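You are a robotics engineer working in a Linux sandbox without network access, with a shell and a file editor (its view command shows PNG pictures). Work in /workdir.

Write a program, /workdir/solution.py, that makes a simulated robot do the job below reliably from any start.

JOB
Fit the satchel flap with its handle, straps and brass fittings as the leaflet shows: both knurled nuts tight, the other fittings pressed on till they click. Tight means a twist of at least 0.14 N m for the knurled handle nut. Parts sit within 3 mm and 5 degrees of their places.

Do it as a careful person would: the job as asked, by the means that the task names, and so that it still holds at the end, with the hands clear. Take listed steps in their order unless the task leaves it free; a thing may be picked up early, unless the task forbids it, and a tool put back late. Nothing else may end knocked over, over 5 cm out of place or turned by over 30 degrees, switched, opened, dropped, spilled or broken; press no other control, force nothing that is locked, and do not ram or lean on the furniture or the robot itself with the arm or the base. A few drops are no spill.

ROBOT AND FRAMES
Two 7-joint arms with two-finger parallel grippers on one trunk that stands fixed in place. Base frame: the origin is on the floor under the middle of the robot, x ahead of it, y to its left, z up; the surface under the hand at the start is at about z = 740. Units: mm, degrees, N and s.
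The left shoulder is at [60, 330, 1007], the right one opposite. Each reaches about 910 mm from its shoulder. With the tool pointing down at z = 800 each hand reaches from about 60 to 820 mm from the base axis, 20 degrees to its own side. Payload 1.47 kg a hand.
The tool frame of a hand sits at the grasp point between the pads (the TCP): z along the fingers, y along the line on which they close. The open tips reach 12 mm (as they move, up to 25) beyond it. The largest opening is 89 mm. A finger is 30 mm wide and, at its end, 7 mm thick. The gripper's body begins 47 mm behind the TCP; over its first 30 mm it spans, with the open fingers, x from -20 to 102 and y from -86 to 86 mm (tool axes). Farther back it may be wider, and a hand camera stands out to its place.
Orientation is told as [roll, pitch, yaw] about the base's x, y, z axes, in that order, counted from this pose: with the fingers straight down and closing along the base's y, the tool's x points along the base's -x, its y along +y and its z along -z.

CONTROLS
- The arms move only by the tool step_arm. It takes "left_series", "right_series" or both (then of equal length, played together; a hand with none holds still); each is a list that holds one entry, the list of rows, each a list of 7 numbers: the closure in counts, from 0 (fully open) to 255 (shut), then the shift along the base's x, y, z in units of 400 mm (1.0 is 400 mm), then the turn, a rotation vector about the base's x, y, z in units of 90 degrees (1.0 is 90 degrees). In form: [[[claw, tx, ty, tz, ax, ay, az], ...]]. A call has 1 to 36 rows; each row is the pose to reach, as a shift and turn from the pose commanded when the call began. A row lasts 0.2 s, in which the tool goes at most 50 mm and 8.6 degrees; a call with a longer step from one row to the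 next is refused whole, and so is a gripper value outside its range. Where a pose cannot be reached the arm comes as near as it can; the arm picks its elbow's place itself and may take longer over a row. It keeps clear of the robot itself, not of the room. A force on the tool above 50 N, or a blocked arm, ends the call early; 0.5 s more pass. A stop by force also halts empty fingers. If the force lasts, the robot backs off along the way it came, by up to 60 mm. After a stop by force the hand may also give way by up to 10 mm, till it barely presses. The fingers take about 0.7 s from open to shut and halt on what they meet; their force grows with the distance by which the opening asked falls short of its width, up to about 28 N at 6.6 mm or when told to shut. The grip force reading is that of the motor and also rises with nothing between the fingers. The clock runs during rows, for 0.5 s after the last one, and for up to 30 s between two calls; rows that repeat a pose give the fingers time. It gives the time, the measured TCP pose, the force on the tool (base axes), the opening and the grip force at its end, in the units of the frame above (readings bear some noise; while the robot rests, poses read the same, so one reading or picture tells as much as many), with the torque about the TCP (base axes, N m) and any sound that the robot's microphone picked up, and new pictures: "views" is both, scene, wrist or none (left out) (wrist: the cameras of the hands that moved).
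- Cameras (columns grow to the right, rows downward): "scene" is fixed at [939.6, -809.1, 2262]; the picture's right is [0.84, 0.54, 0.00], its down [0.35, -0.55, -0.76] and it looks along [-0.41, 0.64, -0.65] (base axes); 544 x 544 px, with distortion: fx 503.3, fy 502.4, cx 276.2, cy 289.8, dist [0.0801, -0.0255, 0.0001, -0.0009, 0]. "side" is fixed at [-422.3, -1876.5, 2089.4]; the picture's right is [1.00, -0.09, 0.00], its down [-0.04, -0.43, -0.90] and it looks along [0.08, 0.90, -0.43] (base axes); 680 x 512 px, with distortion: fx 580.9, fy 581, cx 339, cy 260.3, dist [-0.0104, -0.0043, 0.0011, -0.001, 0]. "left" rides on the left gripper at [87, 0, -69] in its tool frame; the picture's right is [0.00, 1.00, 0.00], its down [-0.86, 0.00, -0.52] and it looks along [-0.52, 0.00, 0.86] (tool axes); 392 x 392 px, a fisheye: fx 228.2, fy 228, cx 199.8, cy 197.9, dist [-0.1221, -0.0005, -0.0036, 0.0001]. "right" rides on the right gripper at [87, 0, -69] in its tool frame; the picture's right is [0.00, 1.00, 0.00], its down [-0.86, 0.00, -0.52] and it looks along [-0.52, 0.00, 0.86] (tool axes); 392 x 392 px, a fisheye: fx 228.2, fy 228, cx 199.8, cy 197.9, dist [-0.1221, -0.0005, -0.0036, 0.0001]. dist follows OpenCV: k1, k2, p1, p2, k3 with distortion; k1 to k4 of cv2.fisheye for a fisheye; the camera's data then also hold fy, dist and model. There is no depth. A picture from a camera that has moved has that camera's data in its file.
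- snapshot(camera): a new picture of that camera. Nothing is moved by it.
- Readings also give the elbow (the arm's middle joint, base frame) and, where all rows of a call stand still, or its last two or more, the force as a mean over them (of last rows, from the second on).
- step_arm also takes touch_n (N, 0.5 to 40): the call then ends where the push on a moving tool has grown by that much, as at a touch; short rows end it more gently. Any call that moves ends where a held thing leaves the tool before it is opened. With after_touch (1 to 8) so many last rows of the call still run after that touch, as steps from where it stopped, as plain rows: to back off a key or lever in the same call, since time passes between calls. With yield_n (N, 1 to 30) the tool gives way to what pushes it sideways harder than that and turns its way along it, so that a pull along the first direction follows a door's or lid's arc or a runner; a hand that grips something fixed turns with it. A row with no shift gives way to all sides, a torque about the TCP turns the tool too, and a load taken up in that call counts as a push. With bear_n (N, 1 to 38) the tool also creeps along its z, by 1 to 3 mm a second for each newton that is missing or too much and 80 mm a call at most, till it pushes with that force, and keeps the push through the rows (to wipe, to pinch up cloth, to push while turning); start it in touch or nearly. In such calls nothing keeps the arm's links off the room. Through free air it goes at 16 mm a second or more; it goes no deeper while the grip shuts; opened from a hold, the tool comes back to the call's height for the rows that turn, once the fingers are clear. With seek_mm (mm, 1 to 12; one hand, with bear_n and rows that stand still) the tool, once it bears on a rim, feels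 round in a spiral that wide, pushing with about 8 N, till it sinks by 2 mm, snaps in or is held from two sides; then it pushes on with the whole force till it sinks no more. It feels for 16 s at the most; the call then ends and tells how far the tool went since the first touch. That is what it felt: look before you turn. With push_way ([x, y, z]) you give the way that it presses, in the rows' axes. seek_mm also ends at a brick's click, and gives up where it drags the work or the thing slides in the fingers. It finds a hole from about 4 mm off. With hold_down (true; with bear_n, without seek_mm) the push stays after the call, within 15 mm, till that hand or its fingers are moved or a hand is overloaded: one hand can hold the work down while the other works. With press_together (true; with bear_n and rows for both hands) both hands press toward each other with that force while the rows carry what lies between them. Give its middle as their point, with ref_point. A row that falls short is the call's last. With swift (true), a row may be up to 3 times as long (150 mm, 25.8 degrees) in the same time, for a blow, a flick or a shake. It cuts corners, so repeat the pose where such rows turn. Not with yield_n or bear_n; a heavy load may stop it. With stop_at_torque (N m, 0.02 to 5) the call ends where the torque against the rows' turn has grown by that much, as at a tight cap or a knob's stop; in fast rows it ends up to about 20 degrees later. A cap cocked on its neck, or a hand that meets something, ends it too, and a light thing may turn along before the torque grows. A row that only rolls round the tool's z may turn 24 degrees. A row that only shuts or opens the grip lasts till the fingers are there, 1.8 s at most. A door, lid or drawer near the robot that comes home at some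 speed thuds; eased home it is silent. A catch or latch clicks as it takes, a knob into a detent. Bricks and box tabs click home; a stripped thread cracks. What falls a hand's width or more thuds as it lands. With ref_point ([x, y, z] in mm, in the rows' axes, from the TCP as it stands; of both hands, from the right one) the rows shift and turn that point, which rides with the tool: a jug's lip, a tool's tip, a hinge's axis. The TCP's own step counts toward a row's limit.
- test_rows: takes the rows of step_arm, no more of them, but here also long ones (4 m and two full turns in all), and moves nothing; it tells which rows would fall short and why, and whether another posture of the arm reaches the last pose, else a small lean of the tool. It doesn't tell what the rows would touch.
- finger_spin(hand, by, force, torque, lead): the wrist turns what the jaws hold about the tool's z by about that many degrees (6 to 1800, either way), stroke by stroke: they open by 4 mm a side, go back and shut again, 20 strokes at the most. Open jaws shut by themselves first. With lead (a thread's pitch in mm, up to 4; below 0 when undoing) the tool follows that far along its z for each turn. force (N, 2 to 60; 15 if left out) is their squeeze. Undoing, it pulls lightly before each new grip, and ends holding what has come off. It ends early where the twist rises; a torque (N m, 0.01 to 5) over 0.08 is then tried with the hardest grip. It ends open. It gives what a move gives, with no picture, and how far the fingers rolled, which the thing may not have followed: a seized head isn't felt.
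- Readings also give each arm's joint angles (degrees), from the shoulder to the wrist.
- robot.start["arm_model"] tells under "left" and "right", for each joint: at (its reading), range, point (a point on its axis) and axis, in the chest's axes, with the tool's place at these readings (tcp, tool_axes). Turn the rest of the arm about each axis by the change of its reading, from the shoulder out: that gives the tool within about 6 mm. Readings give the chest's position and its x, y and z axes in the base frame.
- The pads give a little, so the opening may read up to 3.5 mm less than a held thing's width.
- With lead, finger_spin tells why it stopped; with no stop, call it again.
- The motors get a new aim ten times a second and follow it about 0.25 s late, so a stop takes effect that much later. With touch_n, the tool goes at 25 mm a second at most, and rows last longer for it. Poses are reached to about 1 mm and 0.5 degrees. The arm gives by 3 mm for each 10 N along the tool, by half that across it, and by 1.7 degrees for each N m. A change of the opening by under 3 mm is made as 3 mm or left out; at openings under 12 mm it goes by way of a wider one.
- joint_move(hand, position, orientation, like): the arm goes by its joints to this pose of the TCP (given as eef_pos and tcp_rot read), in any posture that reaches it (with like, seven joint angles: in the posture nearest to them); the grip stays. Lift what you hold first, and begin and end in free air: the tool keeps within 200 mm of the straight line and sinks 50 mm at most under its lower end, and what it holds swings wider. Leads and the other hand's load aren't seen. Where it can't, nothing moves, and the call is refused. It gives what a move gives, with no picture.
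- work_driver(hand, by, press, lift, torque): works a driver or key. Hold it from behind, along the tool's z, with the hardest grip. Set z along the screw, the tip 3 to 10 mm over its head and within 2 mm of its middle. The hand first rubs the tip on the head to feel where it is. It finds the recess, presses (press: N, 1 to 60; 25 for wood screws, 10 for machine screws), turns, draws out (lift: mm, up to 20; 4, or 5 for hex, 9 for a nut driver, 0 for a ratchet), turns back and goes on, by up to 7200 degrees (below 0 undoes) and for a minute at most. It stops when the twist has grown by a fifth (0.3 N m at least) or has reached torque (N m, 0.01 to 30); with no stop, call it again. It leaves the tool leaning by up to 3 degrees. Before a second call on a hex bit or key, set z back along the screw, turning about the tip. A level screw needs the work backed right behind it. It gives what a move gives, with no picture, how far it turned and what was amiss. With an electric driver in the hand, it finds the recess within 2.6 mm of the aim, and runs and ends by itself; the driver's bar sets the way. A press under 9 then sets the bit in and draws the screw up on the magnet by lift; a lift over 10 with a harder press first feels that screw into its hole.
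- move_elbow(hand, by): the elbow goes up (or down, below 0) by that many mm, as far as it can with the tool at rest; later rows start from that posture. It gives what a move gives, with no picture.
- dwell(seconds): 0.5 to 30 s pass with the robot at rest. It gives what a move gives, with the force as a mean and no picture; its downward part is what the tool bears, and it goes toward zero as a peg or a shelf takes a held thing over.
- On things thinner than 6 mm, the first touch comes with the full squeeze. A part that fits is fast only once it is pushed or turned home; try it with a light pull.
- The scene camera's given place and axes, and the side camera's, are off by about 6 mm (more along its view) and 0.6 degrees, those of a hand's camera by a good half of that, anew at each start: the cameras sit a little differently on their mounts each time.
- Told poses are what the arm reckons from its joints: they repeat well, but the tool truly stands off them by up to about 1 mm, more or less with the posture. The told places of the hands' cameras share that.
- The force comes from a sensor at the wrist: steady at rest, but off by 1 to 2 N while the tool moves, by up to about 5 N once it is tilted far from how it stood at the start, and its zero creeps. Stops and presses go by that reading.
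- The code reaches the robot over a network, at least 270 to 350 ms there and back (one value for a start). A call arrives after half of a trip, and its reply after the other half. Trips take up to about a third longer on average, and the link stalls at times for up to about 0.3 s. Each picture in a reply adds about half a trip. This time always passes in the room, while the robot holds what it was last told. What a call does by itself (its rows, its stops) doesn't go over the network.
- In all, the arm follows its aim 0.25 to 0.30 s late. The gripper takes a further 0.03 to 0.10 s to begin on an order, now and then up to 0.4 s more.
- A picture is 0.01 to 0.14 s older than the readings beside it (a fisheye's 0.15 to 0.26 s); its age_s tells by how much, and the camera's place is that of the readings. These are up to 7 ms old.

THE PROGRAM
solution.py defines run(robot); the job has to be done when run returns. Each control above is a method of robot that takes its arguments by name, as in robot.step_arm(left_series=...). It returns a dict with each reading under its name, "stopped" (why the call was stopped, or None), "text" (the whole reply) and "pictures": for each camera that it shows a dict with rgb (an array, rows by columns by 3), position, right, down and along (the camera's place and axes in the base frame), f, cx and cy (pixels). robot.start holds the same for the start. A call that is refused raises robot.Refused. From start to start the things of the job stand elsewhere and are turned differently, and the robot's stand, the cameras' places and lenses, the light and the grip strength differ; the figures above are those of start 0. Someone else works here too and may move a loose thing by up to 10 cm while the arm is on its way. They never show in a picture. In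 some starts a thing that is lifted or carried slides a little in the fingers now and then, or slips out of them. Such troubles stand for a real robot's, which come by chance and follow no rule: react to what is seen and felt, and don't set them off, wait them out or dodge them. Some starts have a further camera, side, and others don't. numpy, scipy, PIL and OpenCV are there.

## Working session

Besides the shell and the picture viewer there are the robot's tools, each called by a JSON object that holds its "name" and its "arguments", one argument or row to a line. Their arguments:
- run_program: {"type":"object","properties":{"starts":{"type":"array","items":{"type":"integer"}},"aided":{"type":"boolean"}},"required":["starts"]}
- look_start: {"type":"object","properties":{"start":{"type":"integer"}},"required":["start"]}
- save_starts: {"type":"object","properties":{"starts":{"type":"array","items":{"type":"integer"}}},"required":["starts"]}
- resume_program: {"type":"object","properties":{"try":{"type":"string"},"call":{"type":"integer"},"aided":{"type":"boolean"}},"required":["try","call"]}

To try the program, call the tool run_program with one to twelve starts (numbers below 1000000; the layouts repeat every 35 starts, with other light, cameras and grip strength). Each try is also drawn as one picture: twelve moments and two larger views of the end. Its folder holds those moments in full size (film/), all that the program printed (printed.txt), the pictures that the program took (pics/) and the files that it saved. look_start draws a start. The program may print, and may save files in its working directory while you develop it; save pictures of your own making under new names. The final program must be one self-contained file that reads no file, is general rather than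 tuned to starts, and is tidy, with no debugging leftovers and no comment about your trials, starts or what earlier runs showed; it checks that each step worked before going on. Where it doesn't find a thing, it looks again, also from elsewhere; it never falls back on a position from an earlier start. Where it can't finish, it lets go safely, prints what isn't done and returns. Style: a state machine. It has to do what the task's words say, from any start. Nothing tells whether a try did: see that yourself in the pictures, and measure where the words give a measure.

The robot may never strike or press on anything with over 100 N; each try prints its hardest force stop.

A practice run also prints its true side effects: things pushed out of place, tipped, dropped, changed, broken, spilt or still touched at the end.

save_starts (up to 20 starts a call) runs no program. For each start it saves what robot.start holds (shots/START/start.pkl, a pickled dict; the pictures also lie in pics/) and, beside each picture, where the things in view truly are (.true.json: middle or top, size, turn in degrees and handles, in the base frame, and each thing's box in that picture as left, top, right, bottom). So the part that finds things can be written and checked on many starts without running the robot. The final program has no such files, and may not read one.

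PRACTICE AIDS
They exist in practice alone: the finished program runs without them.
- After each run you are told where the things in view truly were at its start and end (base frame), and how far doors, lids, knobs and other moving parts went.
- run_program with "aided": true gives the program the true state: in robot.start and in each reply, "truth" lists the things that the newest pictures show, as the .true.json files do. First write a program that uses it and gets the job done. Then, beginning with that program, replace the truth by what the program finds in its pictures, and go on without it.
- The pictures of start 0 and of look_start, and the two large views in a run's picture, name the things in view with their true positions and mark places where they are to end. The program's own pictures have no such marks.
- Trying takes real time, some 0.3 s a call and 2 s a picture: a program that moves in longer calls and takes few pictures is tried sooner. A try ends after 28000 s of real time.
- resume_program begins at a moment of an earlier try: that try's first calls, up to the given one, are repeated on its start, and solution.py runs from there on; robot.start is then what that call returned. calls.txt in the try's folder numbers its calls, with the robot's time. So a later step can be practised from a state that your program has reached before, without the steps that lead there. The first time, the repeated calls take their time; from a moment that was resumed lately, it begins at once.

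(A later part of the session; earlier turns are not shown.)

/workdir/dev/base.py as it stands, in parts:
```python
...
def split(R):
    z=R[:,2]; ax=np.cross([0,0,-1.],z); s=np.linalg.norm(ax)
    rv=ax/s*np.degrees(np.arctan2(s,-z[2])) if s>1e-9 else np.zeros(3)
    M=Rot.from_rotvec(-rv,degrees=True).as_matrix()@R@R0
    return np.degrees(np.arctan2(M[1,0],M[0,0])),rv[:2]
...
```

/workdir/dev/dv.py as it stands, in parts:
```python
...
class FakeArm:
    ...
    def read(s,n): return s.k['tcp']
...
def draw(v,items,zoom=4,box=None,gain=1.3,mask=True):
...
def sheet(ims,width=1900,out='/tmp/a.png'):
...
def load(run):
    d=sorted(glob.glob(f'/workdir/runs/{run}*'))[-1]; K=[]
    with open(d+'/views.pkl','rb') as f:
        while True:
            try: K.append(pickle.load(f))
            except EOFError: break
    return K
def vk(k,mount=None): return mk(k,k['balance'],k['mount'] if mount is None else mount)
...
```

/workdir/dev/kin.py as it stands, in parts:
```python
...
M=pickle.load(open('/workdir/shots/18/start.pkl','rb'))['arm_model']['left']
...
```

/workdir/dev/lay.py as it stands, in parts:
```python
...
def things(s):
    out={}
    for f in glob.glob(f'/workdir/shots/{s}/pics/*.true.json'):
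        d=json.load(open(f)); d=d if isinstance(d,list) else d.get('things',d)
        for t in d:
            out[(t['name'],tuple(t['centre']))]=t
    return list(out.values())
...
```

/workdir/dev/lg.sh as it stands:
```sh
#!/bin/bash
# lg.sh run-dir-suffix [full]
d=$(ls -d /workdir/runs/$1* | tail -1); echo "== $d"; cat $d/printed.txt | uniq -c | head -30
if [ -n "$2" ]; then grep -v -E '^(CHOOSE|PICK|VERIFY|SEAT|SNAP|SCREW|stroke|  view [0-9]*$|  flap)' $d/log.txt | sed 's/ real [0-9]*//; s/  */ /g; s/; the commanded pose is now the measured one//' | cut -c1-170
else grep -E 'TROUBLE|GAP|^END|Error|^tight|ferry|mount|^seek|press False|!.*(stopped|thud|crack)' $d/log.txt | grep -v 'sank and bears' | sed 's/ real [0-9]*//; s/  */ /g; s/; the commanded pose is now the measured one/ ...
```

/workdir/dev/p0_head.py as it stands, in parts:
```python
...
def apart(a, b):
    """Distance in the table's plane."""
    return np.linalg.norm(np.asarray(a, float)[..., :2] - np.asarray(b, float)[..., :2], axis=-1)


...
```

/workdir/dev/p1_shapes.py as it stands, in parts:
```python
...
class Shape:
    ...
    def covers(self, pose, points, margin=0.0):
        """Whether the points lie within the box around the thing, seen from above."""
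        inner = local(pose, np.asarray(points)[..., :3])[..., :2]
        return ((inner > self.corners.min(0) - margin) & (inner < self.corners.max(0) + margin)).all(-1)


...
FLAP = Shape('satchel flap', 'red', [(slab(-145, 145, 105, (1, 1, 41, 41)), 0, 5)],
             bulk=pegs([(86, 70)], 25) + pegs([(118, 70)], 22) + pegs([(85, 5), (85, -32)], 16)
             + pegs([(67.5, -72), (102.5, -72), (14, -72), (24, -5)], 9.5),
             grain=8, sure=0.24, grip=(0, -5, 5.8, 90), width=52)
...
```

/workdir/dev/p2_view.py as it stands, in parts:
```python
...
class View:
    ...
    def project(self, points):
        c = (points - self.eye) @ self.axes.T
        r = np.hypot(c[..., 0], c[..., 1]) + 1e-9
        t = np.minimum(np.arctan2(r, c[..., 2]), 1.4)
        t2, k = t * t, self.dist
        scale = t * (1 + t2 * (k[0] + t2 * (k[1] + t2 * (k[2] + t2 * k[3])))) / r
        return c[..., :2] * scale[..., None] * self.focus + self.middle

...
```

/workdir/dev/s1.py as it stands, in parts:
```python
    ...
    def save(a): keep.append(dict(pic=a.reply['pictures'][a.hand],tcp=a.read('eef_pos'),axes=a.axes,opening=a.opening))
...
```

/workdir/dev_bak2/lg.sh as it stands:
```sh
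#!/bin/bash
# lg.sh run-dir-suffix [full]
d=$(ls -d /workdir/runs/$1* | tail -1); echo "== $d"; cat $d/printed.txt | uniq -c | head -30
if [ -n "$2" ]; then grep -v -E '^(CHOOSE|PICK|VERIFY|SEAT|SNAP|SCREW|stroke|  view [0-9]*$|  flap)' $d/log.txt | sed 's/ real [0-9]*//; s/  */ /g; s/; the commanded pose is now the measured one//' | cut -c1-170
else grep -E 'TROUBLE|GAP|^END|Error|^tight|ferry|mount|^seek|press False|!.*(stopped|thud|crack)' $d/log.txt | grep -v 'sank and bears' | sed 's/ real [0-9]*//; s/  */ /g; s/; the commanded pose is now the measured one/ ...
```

```bash
cd /workdir; for d in runs/0*; do [ -f $d/log.txt ] && grep -q 'left the tool' $d/log.txt && { echo == $d; awk '/^[A-Z_]+ call/{st=$1; nm=$8" "$9" "$10} /left the tool/{print st, nm, $2, $3,$4,$5,$6; w=1} w&&/true/{print "     ", $0; w=0}' $d/log.txt | cut -c1-110; }; done; cat > /tmp/t2.py <<'E'
exec(open('/workdir/dev/dv.py').read())
K=load('029_start7'); ims=[]
for i,p in ((32,(624,-65,748)),(33,(560,86,748)),(34,(560,86,748)),(35,(519,190,785))):
    v=vk(K[i]); uv=v.project(np.array(p,float)).astype(int)
    ims.append(draw(v,[],zoom=5,box=(max(uv[0]-45,0),max(uv[1]-45,0),uv[0]+45,uv[1]+45),mask=False))
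sheet(ims)
E
python3 /tmp/t2.py
```

```text
== runs/023_start5
ALIGN knurled handle nut 137 ['stopped in row 7
ALIGN knurled handle nut Trouble('stopped in row 7 (left
        view 28 true [-29.7 -66.1] z 745.0 740.0 yaw -140.0 82.5 tilt 0
== runs/027_start4
ALIGN knurled handle nut 56 ['stopped in row 5
ALIGN knurled handle nut Trouble('stopped in row 5 (left
        view 25 true [-32.2 -27.8] z 740.0 740.0 yaw -25.0 -30.2 tilt 0
== runs/027_start5
ALIGN ring tab  29 ['stopped in row 13
ALIGN ring tab  Trouble('stopped in row 13 (left
        view 16 true [ -1.  -15.5] z 736.0 740.0 yaw -49.0 -66.3 tilt 12
== runs/028_start5
ALIGN knurled handle nut 135 ['stopped in row 9
        view 29 true [-22.8 -46.2] z 740.0 767.1 yaw 132.0 30.8 tilt 0
ALIGN pointed strap  278 ['heard: thud', 'stopped in
        view 49 true [ 52.3 -40. ] z 737.0 1014.4 yaw -33.0 176.7 tilt 159
== runs/029_start18
PICK ring tab  26 ['stopped in row 1
        view 17 true [ -5.6 -11.3] z 754.0 754.0 yaw -24.0 -28.2 tilt 0
ALIGN ring tab  51 ['stopped in row 11
        view 23 true [6.7 1.1] z 745.0 771.6 yaw 102.0 90.8 tilt 47
== runs/029_start2
ALIGN pointed strap  258 ['stopped in row 10
        view 40 true [14.8 91.4] z 754.0 767.2 yaw -86.0 7.1 tilt 0
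== runs/029_start7
ALIGN knurled handle nut 167 ['stopped in row 10
        view 33 true [ 10.8 -28.8] z 738.0 768.9 yaw -154.0 58.0 tilt 90
```

View /tmp/a.png

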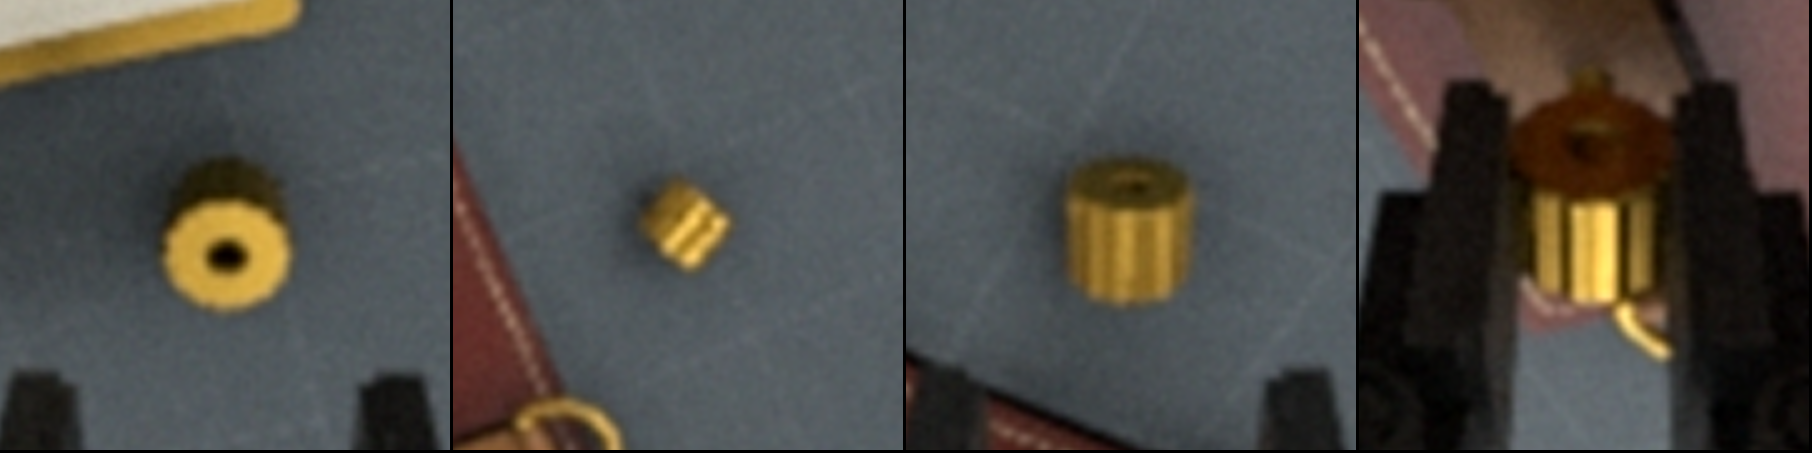

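```bash
cd /workdir; cat > /tmp/t2.py <<'E'
exec(open('/workdir/dev/dv.py').read())
K=load('028_start5'); ims=[]
for i in (49,50,51):
    k=K[i]; t=[t for t in k['truth'] if t['name']=='pointed strap' and t['tilt']>100][0]; print(t)
    v=vk(k); uv=v.project(np.array(t['centre'],float)).astype(int)
    ims.append(draw(v,[],zoom=3,box=(max(uv[0]-100,0),max(uv[1]-100,0),uv[0]+100,uv[1]+100),mask=False))
sheet(ims)
E
python3 /tmp/t2.py; ls runs/028_start1; python3 -c "
import json;T=json.load(open('/workdir/shots/18/pics/000_scene.true.json'))
print([t['name'] for t in (T if isinstance(T,list) else T['things'])])" 2>&1 | tail -1 | cut -c1-900
```

```text
{'name': 'pointed strap', 'centre': [672.0, 257.0, 757.0], 'size': [22.0, 156.0, 4.0], 'yaw': -33.0, 'tilt': 159, 'foot_top_z': [737.0, 777.0]}
{'name': 'pointed strap', 'centre': [672.0, 257.0, 757.0], 'size': [22.0, 156.0, 4.0], 'yaw': -33.0, 'tilt': 159, 'foot_top_z': [737.0, 777.0]}
{'name': 'pointed strap', 'centre': [672.0, 257.0, 757.0], 'size': [22.0, 156.0, 4.0], 'yaw': -33.0, 'tilt': 159, 'foot_top_z': [737.0, 777.0]}
calls.txt
chart0.npz
chart1.npz
chart2.npz
chart3.npz
chart4.npz
chart5.npz
chart6.npz
film
film.png
joints.txt
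log.txt
pics
printed.txt
snaps.pkl
solution.py
views.pkl
['satchel flap', 'handle bar', 'pointed strap', 'pointed strap', 'ring tab', 'ring tab', 'rolled handle', 'knurled handle nut', 'strap keeper', 'knurled handle nut', 'strap keeper', 'rivet cap', 'rivet cap', 'rivet cap', 'rivet cap', 'rivet cap']
```

View /tmp/a.png

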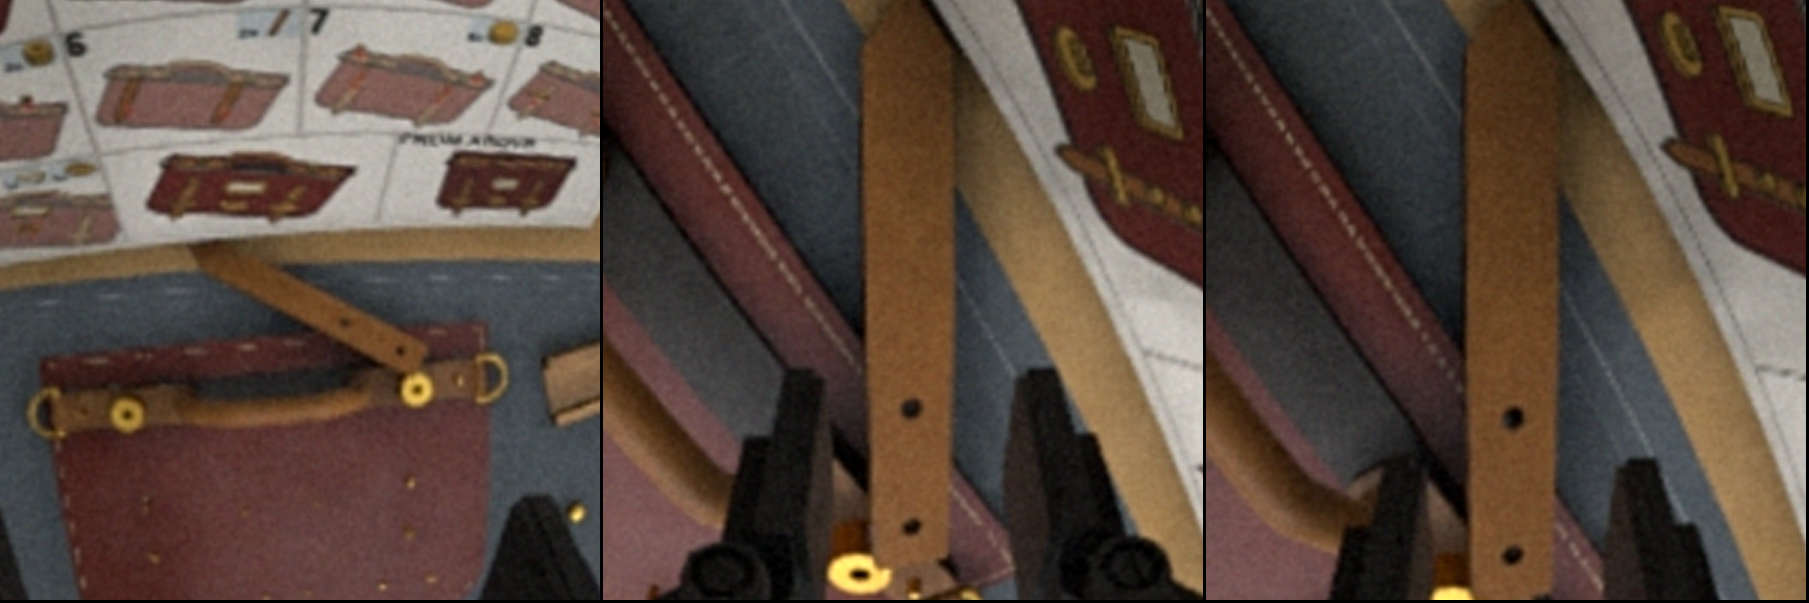

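```bash
cd /workdir; dev/lg.sh 029_start9 f | awk '/APPROACH.*rolled handle/{p=1} p' | head -24; grep -n -E '^(4[0-9]|5[0-4]) ' runs/029_start9/joints.txt | cut -d' ' -f1,2,10-16; cat dev/kin.py | head -60; python3 -c "
import pickle;M=pickle.load(open('/workdir/shots/18/start.pkl','rb'))['arm_model']
for h in M: print(h,M[h]['range'])"
```

```text
APPROACH call 44 t 149 rolled handle
 move 12 right 0.0 0.0 0.0 ferry [270. -13. 740. 60.] [228.6 272.6 740. 73.4] J [-47. -13. -2.]
CALIBRATE call 45 t 154 rolled handle
 view 22 true [-0.6 -0.6] z 738.0 740.0 yaw 74.0 73.4 tilt 0
 mount [ 2.46 2.41 3.23 0.14 -0.02 0.54] [412.7 230.2 740. 276.5] 98
APPROACH call 47 t 165 rolled handle
 TROUBLE Trouble('the right arm fell short of its aim')
RECOVER call 49 t 171 rolled handle
SEARCH call 51 t 174 rolled handle
 TROUBLE Trouble('the right arm fell short of its aim')
RECOVER call 54 t 185 rolled handle
SEARCH call 56 t 188 rolled handle
 TROUBLE Trouble('the right arm fell short of its aim')
RECOVER call 58 t 192 rolled handle
SEARCH call 60 t 195 rolled handle
 TROUBLE Trouble('the right arm fell short of its aim')
RECOVER call 62 t 198 rolled handle
SURVEY call 64 t 200 rolled handle
 TROUBLE Trouble('the right arm fell short of its aim')
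RECOVER call 66 t 204 
SURVEY call 68 t 207 
 TROUBLE Trouble('the right arm fell short of its aim')
RECOVER call 70 t 210 
SURVEY call 72 t 213 
40:40 seat -46.8 -13.3 -1.9 115.7 -0.3 77.5 0.4
41:41 seat -46.8 -13.3 -1.9 115.7 -0.3 77.5 0.4
42:42 seat -46.8 -13.3 -1.9 115.7 -0.3 77.5 0.4
43:43 verify -46.8 -13.3 -1.9 115.6 -0.3 77.5 0.4
44:44 verify -46.8 -13.3 -1.9 115.7 -0.3 77.5 0.4
45:45 approach -46.8 -13.3 -1.9 115.6 -0.3 77.5 0.4
46:46 calibrate -15.9 -23.7 32.1 140.4 10.4 40.1 8.7
47:47 calibrate -120.5 -23.8 175.6 124.8 -13.4 -13.9 12.4
48:48 approach -100.7 -73.5 114.8 27.3 -116.0 -80.5 165.6
49:49 approach -100.0 -73.1 115.1 29.0 -116.3 -80.1 165.0
50:50 recover -101.5 -73.9 115.1 25.7 -116.2 -81.0 166.5
51:51 recover -101.0 -73.5 110.9 26.0 -112.4 -83.0 165.8
52:52 search -99.1 -52.1 74.3 109.5 -127.1 -85.2 143.6
53:53 search -175.5 -43.9 85.1 87.7 -136.2 -94.7 139.7
54:54 search -175.3 -43.8 85.1 87.8 -136.3 -94.7 139.7
exec(open('/workdir/dev/dv.py').read())
M=pickle.load(open('/workdir/shots/18/start.pkl','rb'))['arm_model']['left']
def fk(q,M=M):
    R=np.eye(3);t=np.zeros(3);P=[];A=[]
    for k in range(7):
        p=np.array(M['point'][k]);a=np.array(M['axis'][k])
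        P.append(R@p+t);A.append(R@a)
        r=turn(a*(q[k]-M['at'][k])); t=R@(p-r@p)+t; R=R@r
    c=np.array([0,0,1007.])
    return R@M['tcp']+t+c,R@np.array(M['tool_axes']).T,np.array(P)+c,np.array(A)
def track(q,stances,w=np.ones(7)):
    q=np.array(q,float);Q=[]
    for s in stances:
        for it in range(4):
            p,R,P,A=fk(q); J=np.vstack([np.cross(A,p-P).T/1000,A.T])
            e=np.r_[(s[:3]-p)/1000,np.radians(rotvec_of(tool_axes(s)@R.T))]
            q=q+np.degrees(w*(J.T@np.linalg.solve((J*w)@J.T+1e-6*np.eye(6),e)))
        Q.append(q)
    return np.array(Q)
def side(q):
    p,R,P,A=fk(q); c=P[3]+A[3]*105
    return c+np.array([0,35*np.sqrt(1-A[3][1]**2),0])
if __name__=='__main__':
    log=pickle.load(open(sorted(glob.glob('/workdir/runs/*/log.pkl'))[-1],'rb'))
    for a,b in zip([log[0]]+log,log):
        q=track(a[2],np.linspace(a[1],b[1],30))[-1] if not b[0] else b[2]
        print(b[0].ljust(5),b[1].round(),b[2].round(),b[3].round(),'side',side(b[2]).round()[:2],'pred',(q-b[2]).round()[:3])
left [[-175.0, 175.0], [-116.0, 118.0], [-175.0, 175.0], [-3.0, 181.0], [-175.0, 175.0], [-95.0, 178.0], [-175.0, 175.0]]
right [[-175.0, 175.0], [-116.0, 118.0], [-175.0, 175.0], [-3.0, 181.0], [-175.0, 175.0], [-95.0, 178.0], [-175.0, 175.0]]
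```

```bash
cd /workdir; cat dev/lay.py; ls shots; python3 - <<'E'
import sys; sys.path.insert(0,'/workdir/dev')
from lay import things
import numpy as np,os
for s in sorted(int(x) for x in os.listdir('/workdir/shots')):
    T=things(s); T=T if isinstance(T,list) else list(T.values())
    f=[t for t in T if t['name']=='satchel flap'][0]
    near=sorted((round(np.hypot(t['centre'][0]-60,t['centre'][1]-330)),t['name'].split()[-1],t['centre'][:2],t['yaw']) for t in T)
    print(s,f['centre'][:2],f['yaw'],near[:2],near[-1][:3])
E
```

```text
exec(open('/workdir/dev/dv.py').read())
def things(s):
    out={}
    for f in glob.glob(f'/workdir/shots/{s}/pics/*.true.json'):
        d=json.load(open(f)); d=d if isinstance(d,list) else d.get('things',d)
        for t in d:
            out[(t['name'],tuple(t['centre']))]=t
    return list(out.values())
if __name__=='__main__':
  for s in range(20):
    T=things(s); S=np.array([60,330]);SR=np.array([60,-330])
    f=[t for t in T if 'flap' in t['name']][0]; fp=(*f['centre'][:2],740,f['yaw'])
    d=np.linalg.norm(carry(fp,[[118,70,0],[-118,70,0],[85,-72,0],[-85,-72,0]])[:,:2]-S,axis=1)
    far=[]
    for t in T:
        c=np.array(t['centre'][:2]); dl=np.linalg.norm(c-S); dr=np.linalg.norm(c-SR)
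        if min(dl,dr)>700 and 'flap' not in t['name']: far.append(f"{t['name'].split()[-1]}({c[0]:.0f},{c[1]:.0f},{t['yaw']:.0f})L{dl:.0f}R{dr:.0f}")
    yaws=[(t['name'].split()[-1],int(t['yaw'])) for t in T if t['name'].split()[-1] in('strap','tab','handle')]
    print(s,len(T),fp[:2],fp[3],'post',d.max().round(),sorted(set(yaws)),' '.join(far))
0
1
10
11
12
13
14
15
16
17
18
19
2
3
4
5
6
7
8
9
0 [705.0, 327.0] -92.0 [(410, 'handle', [469.0, 365.0], 77.0), (464, 'cap', [514.0, 235.0], -162.0)] (792, 'tab', [787.0, 16.0])
1 [648.0, 294.0] -91.0 [(402, 'handle', [462.0, 321.0], 86.0), (414, 'cap', [422.0, 129.0], 38.0)] (902, 'nut', [877.0, -52.0])
2 [572.0, 201.0] -82.0 [(357, 'cap', [343.0, 112.0], 119.0), (364, 'cap', [422.0, 370.0], -83.0)] (777, 'nut', [621.0, -207.0])
3 [662.0, 236.0] -93.0 [(402, 'handle', [462.0, 349.0], 63.0), (484, 'cap', [507.0, 145.0], 8.0)] (791, 'keeper', [695.0, -142.0])
4 [620.0, 268.0] -91.0 [(317, 'cap', [373.0, 380.0], 98.0), (363, 'cap', [381.0, 160.0], 177.0)] (767, 'keeper', [663.0, -144.0])
5 [546.0, 278.0] -88.0 [(265, 'cap', [324.0, 307.0], -30.0), (317, 'handle', [377.0, 321.0], 92.0)] (686, 'keeper', [515.0, -183.0])
6 [589.0, 268.0] -90.0 [(349, 'handle', [408.0, 354.0], 85.0), (377, 'cap', [363.0, 106.0], 41.0)] (883, 'nut', [782.0, -179.0])
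7 [590.0, 276.0] 90.0 [(354, 'cap', [397.0, 221.0], 178.0), (393, 'handle', [447.0, 262.0], -88.0)] (877, 'keeper', [857.0, -36.0])
8 [653.0, 233.0] -94.0 [(406, 'handle', [460.0, 260.0], -80.0), (519, 'cap', [505.0, 62.0], -130.0)] (851, 'keeper', [767.0, -144.0])
9 [414.0, 229.0] -84.0 [(178, 'handle', [228.0, 272.0], 74.0), (309, 'keeper', [267.0, 101.0], -90.0)] (710, 'cap', [481.0, -242.0])
10 [579.0, 222.0] -90.0 [(346, 'cap', [372.0, 180.0], 70.0), (385, 'handle', [441.0, 277.0], -93.0)] (906, 'lock', [791.0, -206.0])
11 [713.0, 347.0] -91.0 [(377, 'nut', [433.0, 388.0], 128.0), (417, 'cap', [473.0, 272.0], 123.0)] (790, 'keeper', [831.0, 160.0])
12 [545.0, 197.0] -99.0 [(338, 'handle', [355.0, 164.0], 112.0), (392, 'bar', [438.0, 435.0], 15.0)] (690, 'keeper', [489.0, -211.0])
13 [641.0, 277.0] -78.0 [(373, 'handle', [433.0, 325.0], -114.0), (435, 'cap', [460.0, 159.0], -60.0)] (813, 'cap', [670.0, -207.0])
14 [663.0, 241.0] -86.0 [(358, 'cap', [399.0, 215.0], 131.0), (390, 'handle', [449.0, 310.0], -90.0)] (857, 'keeper', [774.0, -144.0])
15 [643.0, 236.0] -92.0 [(397, 'cap', [412.0, 146.0], -109.0), (419, 'handle', [477.0, 291.0], -90.0)] (853, 'cap', [757.0, -162.0])
16 [671.0, 287.0] -96.0 [(426, 'handle', [486.0, 328.0], -85.0), (433, 'keeper', [457.0, 157.0], 83.0)] (888, 'nut', [869.0, -37.0])
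17 [649.0, 210.0] -89.0 [(408, 'handle', [436.0, 171.0], 78.0), (454, 'cap', [510.0, 271.0], -43.0)] (877, 'nut', [772.0, -182.0])
18 [662.0, 231.0] -90.0 [(511, 'nut', [399.0, -52.0], 148.0), (513, 'keeper', [523.0, 108.0], 106.0)] (915, 'keeper', [884.0, -67.0])
19 [598.0, 273.0] -97.0 [(323, 'cap', [369.0, 236.0], -26.0), (356, 'handle', [406.0, 412.0], -71.0)] (816, 'keeper', [762.0, -86.0])
```

```bash
cd /workdir; grep -B3 GAP runs/029_start2/log.txt | grep -E 'GAP|move|^[A-Z]' | sed 's/ real [0-9]*//; s/  */ /g' | cut -c1-130 | head -30; ls shots/2/pics shots/9/pics | grep png; python3 - <<'E'
from PIL import Image
import glob
ims=[]
for s in (2,9,12):
    ims.append(Image.open(f'/workdir/shots/{s}/pics/000_scene.png').convert('RGB').resize((630,630),Image.LANCZOS))
o=Image.new('RGB',(1890,630))
for i,im in enumerate(ims): o.paste(im,(630*i,0))
o.save('/tmp/a.png')
E
```

```text
PICK call 263 t 697 pointed strap
SET_DOWN call 265 t 703 pointed strap
 GAP 266 -7 [11.0, -4.0, -37.0] [385.0, 486.0, 806.0]
 GAP 267 -4 [8.0, -3.0, -35.0] [384.0, 487.0, 803.0]
 GAP 269 4 [9.0, -1.0, -35.0] [385.0, 487.0, 795.0]
APPROACH call 269 t 714 pointed strap
 GAP 270 -16 [8.0, -7.0, -35.0] [382.0, 490.0, 825.0]
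 move 8 left 0.0 0.0 0.0 [503. 277. 745. 368.] [383.1 475.2 740. 80.2] J [ 8. -7. -34.]
PICK call 270 t 717 pointed strap
 GAP 271 -15 [8.0, -7.0, -34.0] [385.0, 486.0, 821.0]
ALIGN call 272 t 722 pointed strap
 GAP 273 6 [10.0, -1.0, -35.0] [382.0, 489.0, 791.0]
CHOOSE call 290 t 770 rivet cap
APPROACH call 290 t 770 rivet cap
 GAP 293 -51 [22.0, -22.0, -36.0] [415.0, 376.0, 861.0]
 move 24 left 330.0 15.0 0.0 [626. 327. 753. 488.] [422.6 370. 740. 0. ] J [ 26. -16. -40.]
PICK call 293 t 781 rivet cap
 GAP 294 -38 [27.0, -15.0, -41.0] [413.0, 375.0, 823.0]
ALIGN call 295 t 786 rivet cap
 GAP 296 11 [47.0, -7.0, -56.0] [425.0, 369.0, 797.0]
CHOOSE call 344 t 913 rivet cap
APPROACH call 344 t 913 rivet cap
 GAP 345 20 [48.0, -9.0, -49.0] [528.0, 363.0, 1022.0]
000_left.png
000_right.png
000_scene.png
000_side.png
000_left.png
000_right.png
000_scene.png
000_side.png
```

View /tmp/a.png

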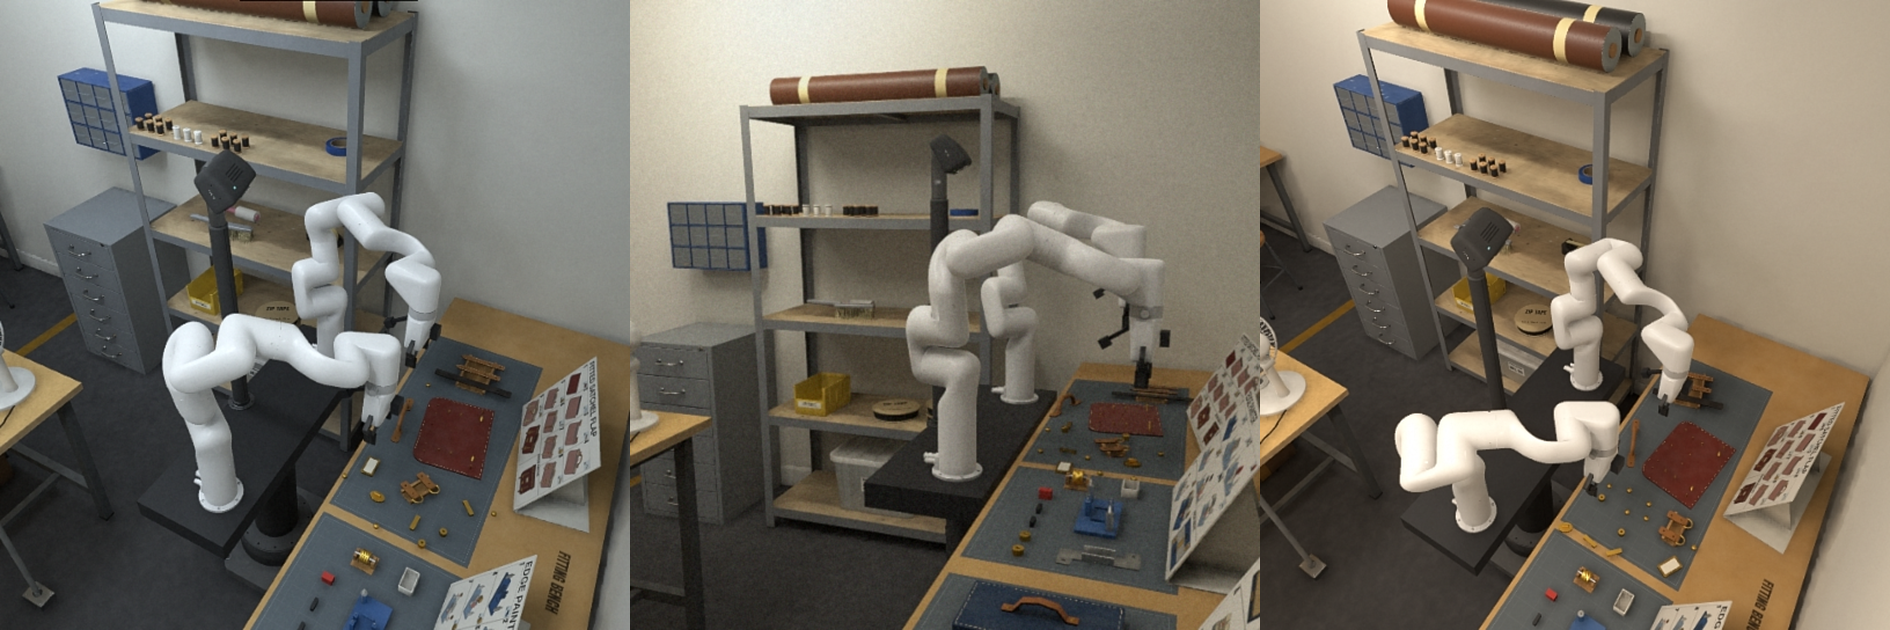

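```bash
cd /workdir; cat > /tmp/t3.py <<'E'
exec(open('/workdir/dev/dv.py').read())
import os
for run in sorted(os.listdir('/workdir/runs')):
    if run<'026' or not os.path.exists(f'/workdir/runs/{run}/views.pkl'): continue
    K=load(run); s=int(run.split('start')[1])
    from lay import things
    known=[(t['name'],np.array(t['centre'][:2])) for t in things(s)]
    for i,k in enumerate(K):
        for t in k['truth'] or []:
            c=np.array(t['centre'][:2])
            if any(n==t['name'] and apart(c,p)<15 for n,p in known): continue
            known.append((t['name'],c))
            if k['flap'] is not None and not FLAP.covers(k['flap'],np.r_[c,0],30) and i>11 and k['hold'] is None:
                print(run,i,k['state'],k['thing'] and k['thing'][0],'| new:',t['name'],c)
E
python3 /tmp/t3.py | head -40
cat > /tmp/t2.py <<'E'
exec(open('/workdir/dev/dv.py').read())
K=load('028_start1'); ims=[]
for i in (12,15,30,33):
    v=vk(K[i]); ims.append(draw(v,[],zoom=2,box=(80,60,320,330),mask=False))
sheet(ims,2000)
E
python3 /tmp/t2.py
```

```text
028_start0 12 calibrate None | new: rivet cap [686. 115.]
028_start0 19 approach ring tab | new: ring tab [642. 102.]
028_start0 23 approach ring tab | new: ring tab [657. -38.]
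028_start0 30 search knurled handle nut | new: knurled handle nut [524.  78.]
028_start0 41 approach pointed strap | new: pointed strap [573. 691.]
028_start1 13 approach handle bar | new: strap rest [646. 581.]
028_start1 27 approach knurled handle nut | new: knurled handle nut [611. -91.]
028_start1 31 approach knurled handle nut | new: knurled handle nut [640. -47.]
028_start1 55 approach rivet cap | new: tab rest [718.  34.]
028_start1 56 approach rivet cap | new: rivet cap [639. -47.]
028_start1 63 approach strap keeper | new: strap keeper [612. -90.]
028_start1 63 approach strap keeper | new: paint roller [ 560. -270.]
028_start1 63 approach strap keeper | new: roller cradle [ 560. -270.]
028_start1 66 approach name card frame | new: paint trough [ 680. -270.]
028_start5 29 search knurled handle nut | new: knurled handle nut [380.   6.]
028_start5 36 approach pointed strap | new: pointed strap [332. 200.]
028_start5 39 approach pointed strap | new: pointed strap [401.  46.]
028_start5 44 approach pointed strap | new: pointed strap [388.  18.]
028_start5 49 search pointed strap | new: pointed strap [672. 257.]
029_start18 19 approach ring tab | new: ring tab [601.  29.]
029_start2 27 search knurled handle nut | new: knurled handle nut [ 731. -141.]
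029_start2 29 approach knurled handle nut | new: knurled handle nut [663.  12.]
029_start2 33 approach knurled handle nut | new: knurled handle nut [ 537. -169.]
029_start2 40 search pointed strap | new: pointed strap [529. 434.]
029_start2 42 approach pointed strap | new: pointed strap [383. 475.]
029_start2 61 approach rivet cap | new: rivet cap [ 537. -169.]
029_start2 67 approach strap keeper | new: name card frame [396. -41.]
029_start2 68 approach strap keeper | new: strap keeper [664.  14.]
029_start2 74 approach oval turn lock | new: tab rest [554. -49.]
029_start7 17 approach ring tab | new: ring tab [750. 202.]
029_start7 32 approach knurled handle nut | new: knurled handle nut [624. -65.]
029_start7 33 search knurled handle nut | new: knurled handle nut [562.  85.]
029_start7 36 verify knurled handle nut | new: knurled handle nut [225. 239.]
029_start9 22 calibrate rolled handle | new: rivet cap [535. -52.]
029_start9 22 calibrate rolled handle | new: oval turn lock [ 470. -146.]
029_start9 22 calibrate rolled handle | new: name card frame [ 310. -227.]
029_start9 22 calibrate rolled handle | new: tab rest [406. -52.]
```

View /tmp/a.png

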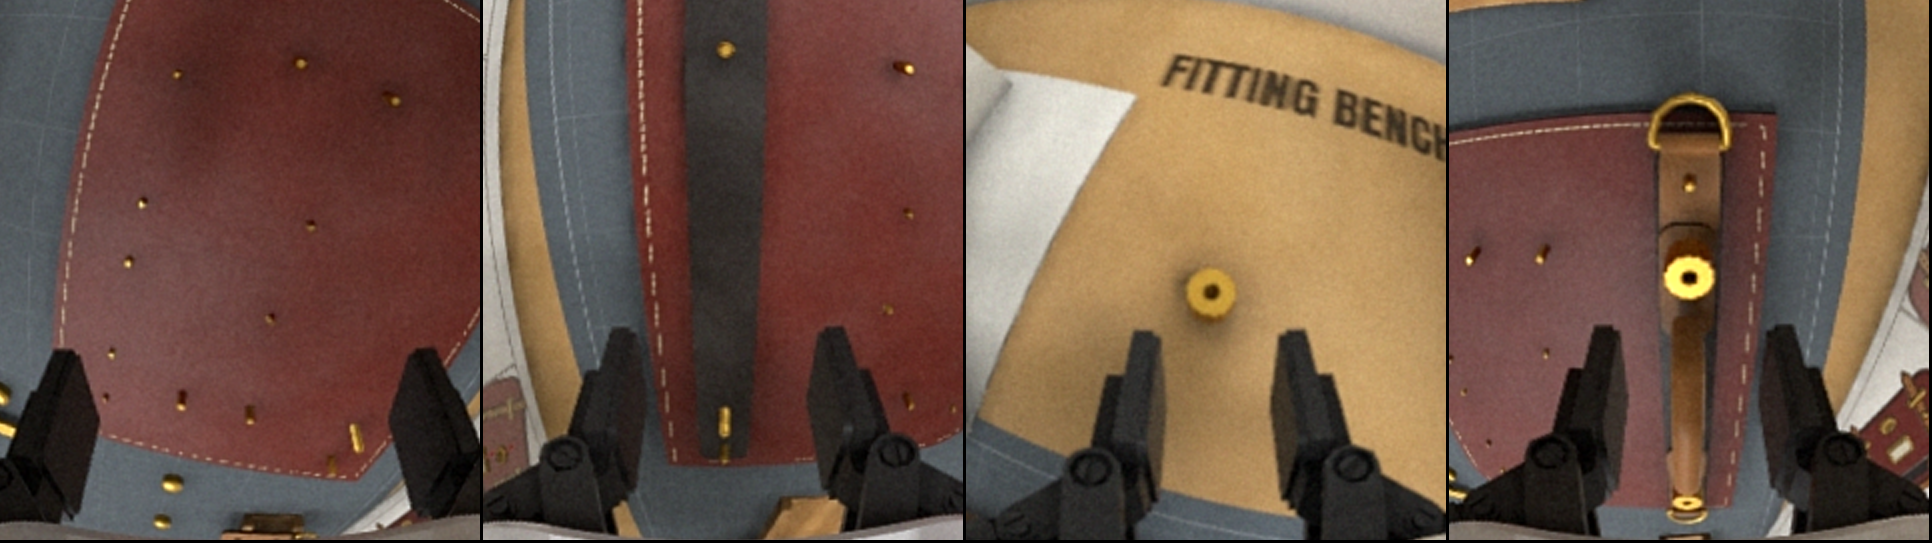

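```bash
cd /workdir; cat > /tmp/t2.py <<'E'
exec(open('/workdir/dev/dv.py').read())
K=load('028_start1'); ims=[]
print([(i,k['thing'][0][-4:]) for i,k in enumerate(K) if k['state']=='approach'][:14])
print([t for k in K for t in k['truth'] or [] if 'rest' in t['name']][:1],[t for k in K for t in k['truth'] or [] if 'tab rest' in t['name']][:1])
for i in (13,19,39):
    v=vk(K[i]); ims.append(draw(v,[],zoom=3,box=(90,60,310,300),mask=False))
sheet(ims,2000)
E
python3 /tmp/t2.py
```

```text
[(13, ' bar'), (16, ' tab'), (19, ' tab'), (22, 'ndle'), (26, ' nut'), (27, ' nut'), (30, ' nut'), (31, ' nut'), (34, 'trap'), (37, 'trap'), (40, ' cap'), (43, ' cap'), (46, ' cap'), (49, ' cap')]
[{'name': 'strap rest', 'centre': [646.0, 581.0, 747.0], 'size': [170.0, 98.0, 14.0], 'yaw': -100.0, 'tilt': 0, 'foot_top_z': [740.0, 754.0]}] [{'name': 'tab rest', 'centre': [718.0, 34.0, 747.0], 'size': [100.0, 48.0, 14.0], 'yaw': -82.0, 'tilt': 0, 'foot_top_z': [740.0, 754.0]}]
```

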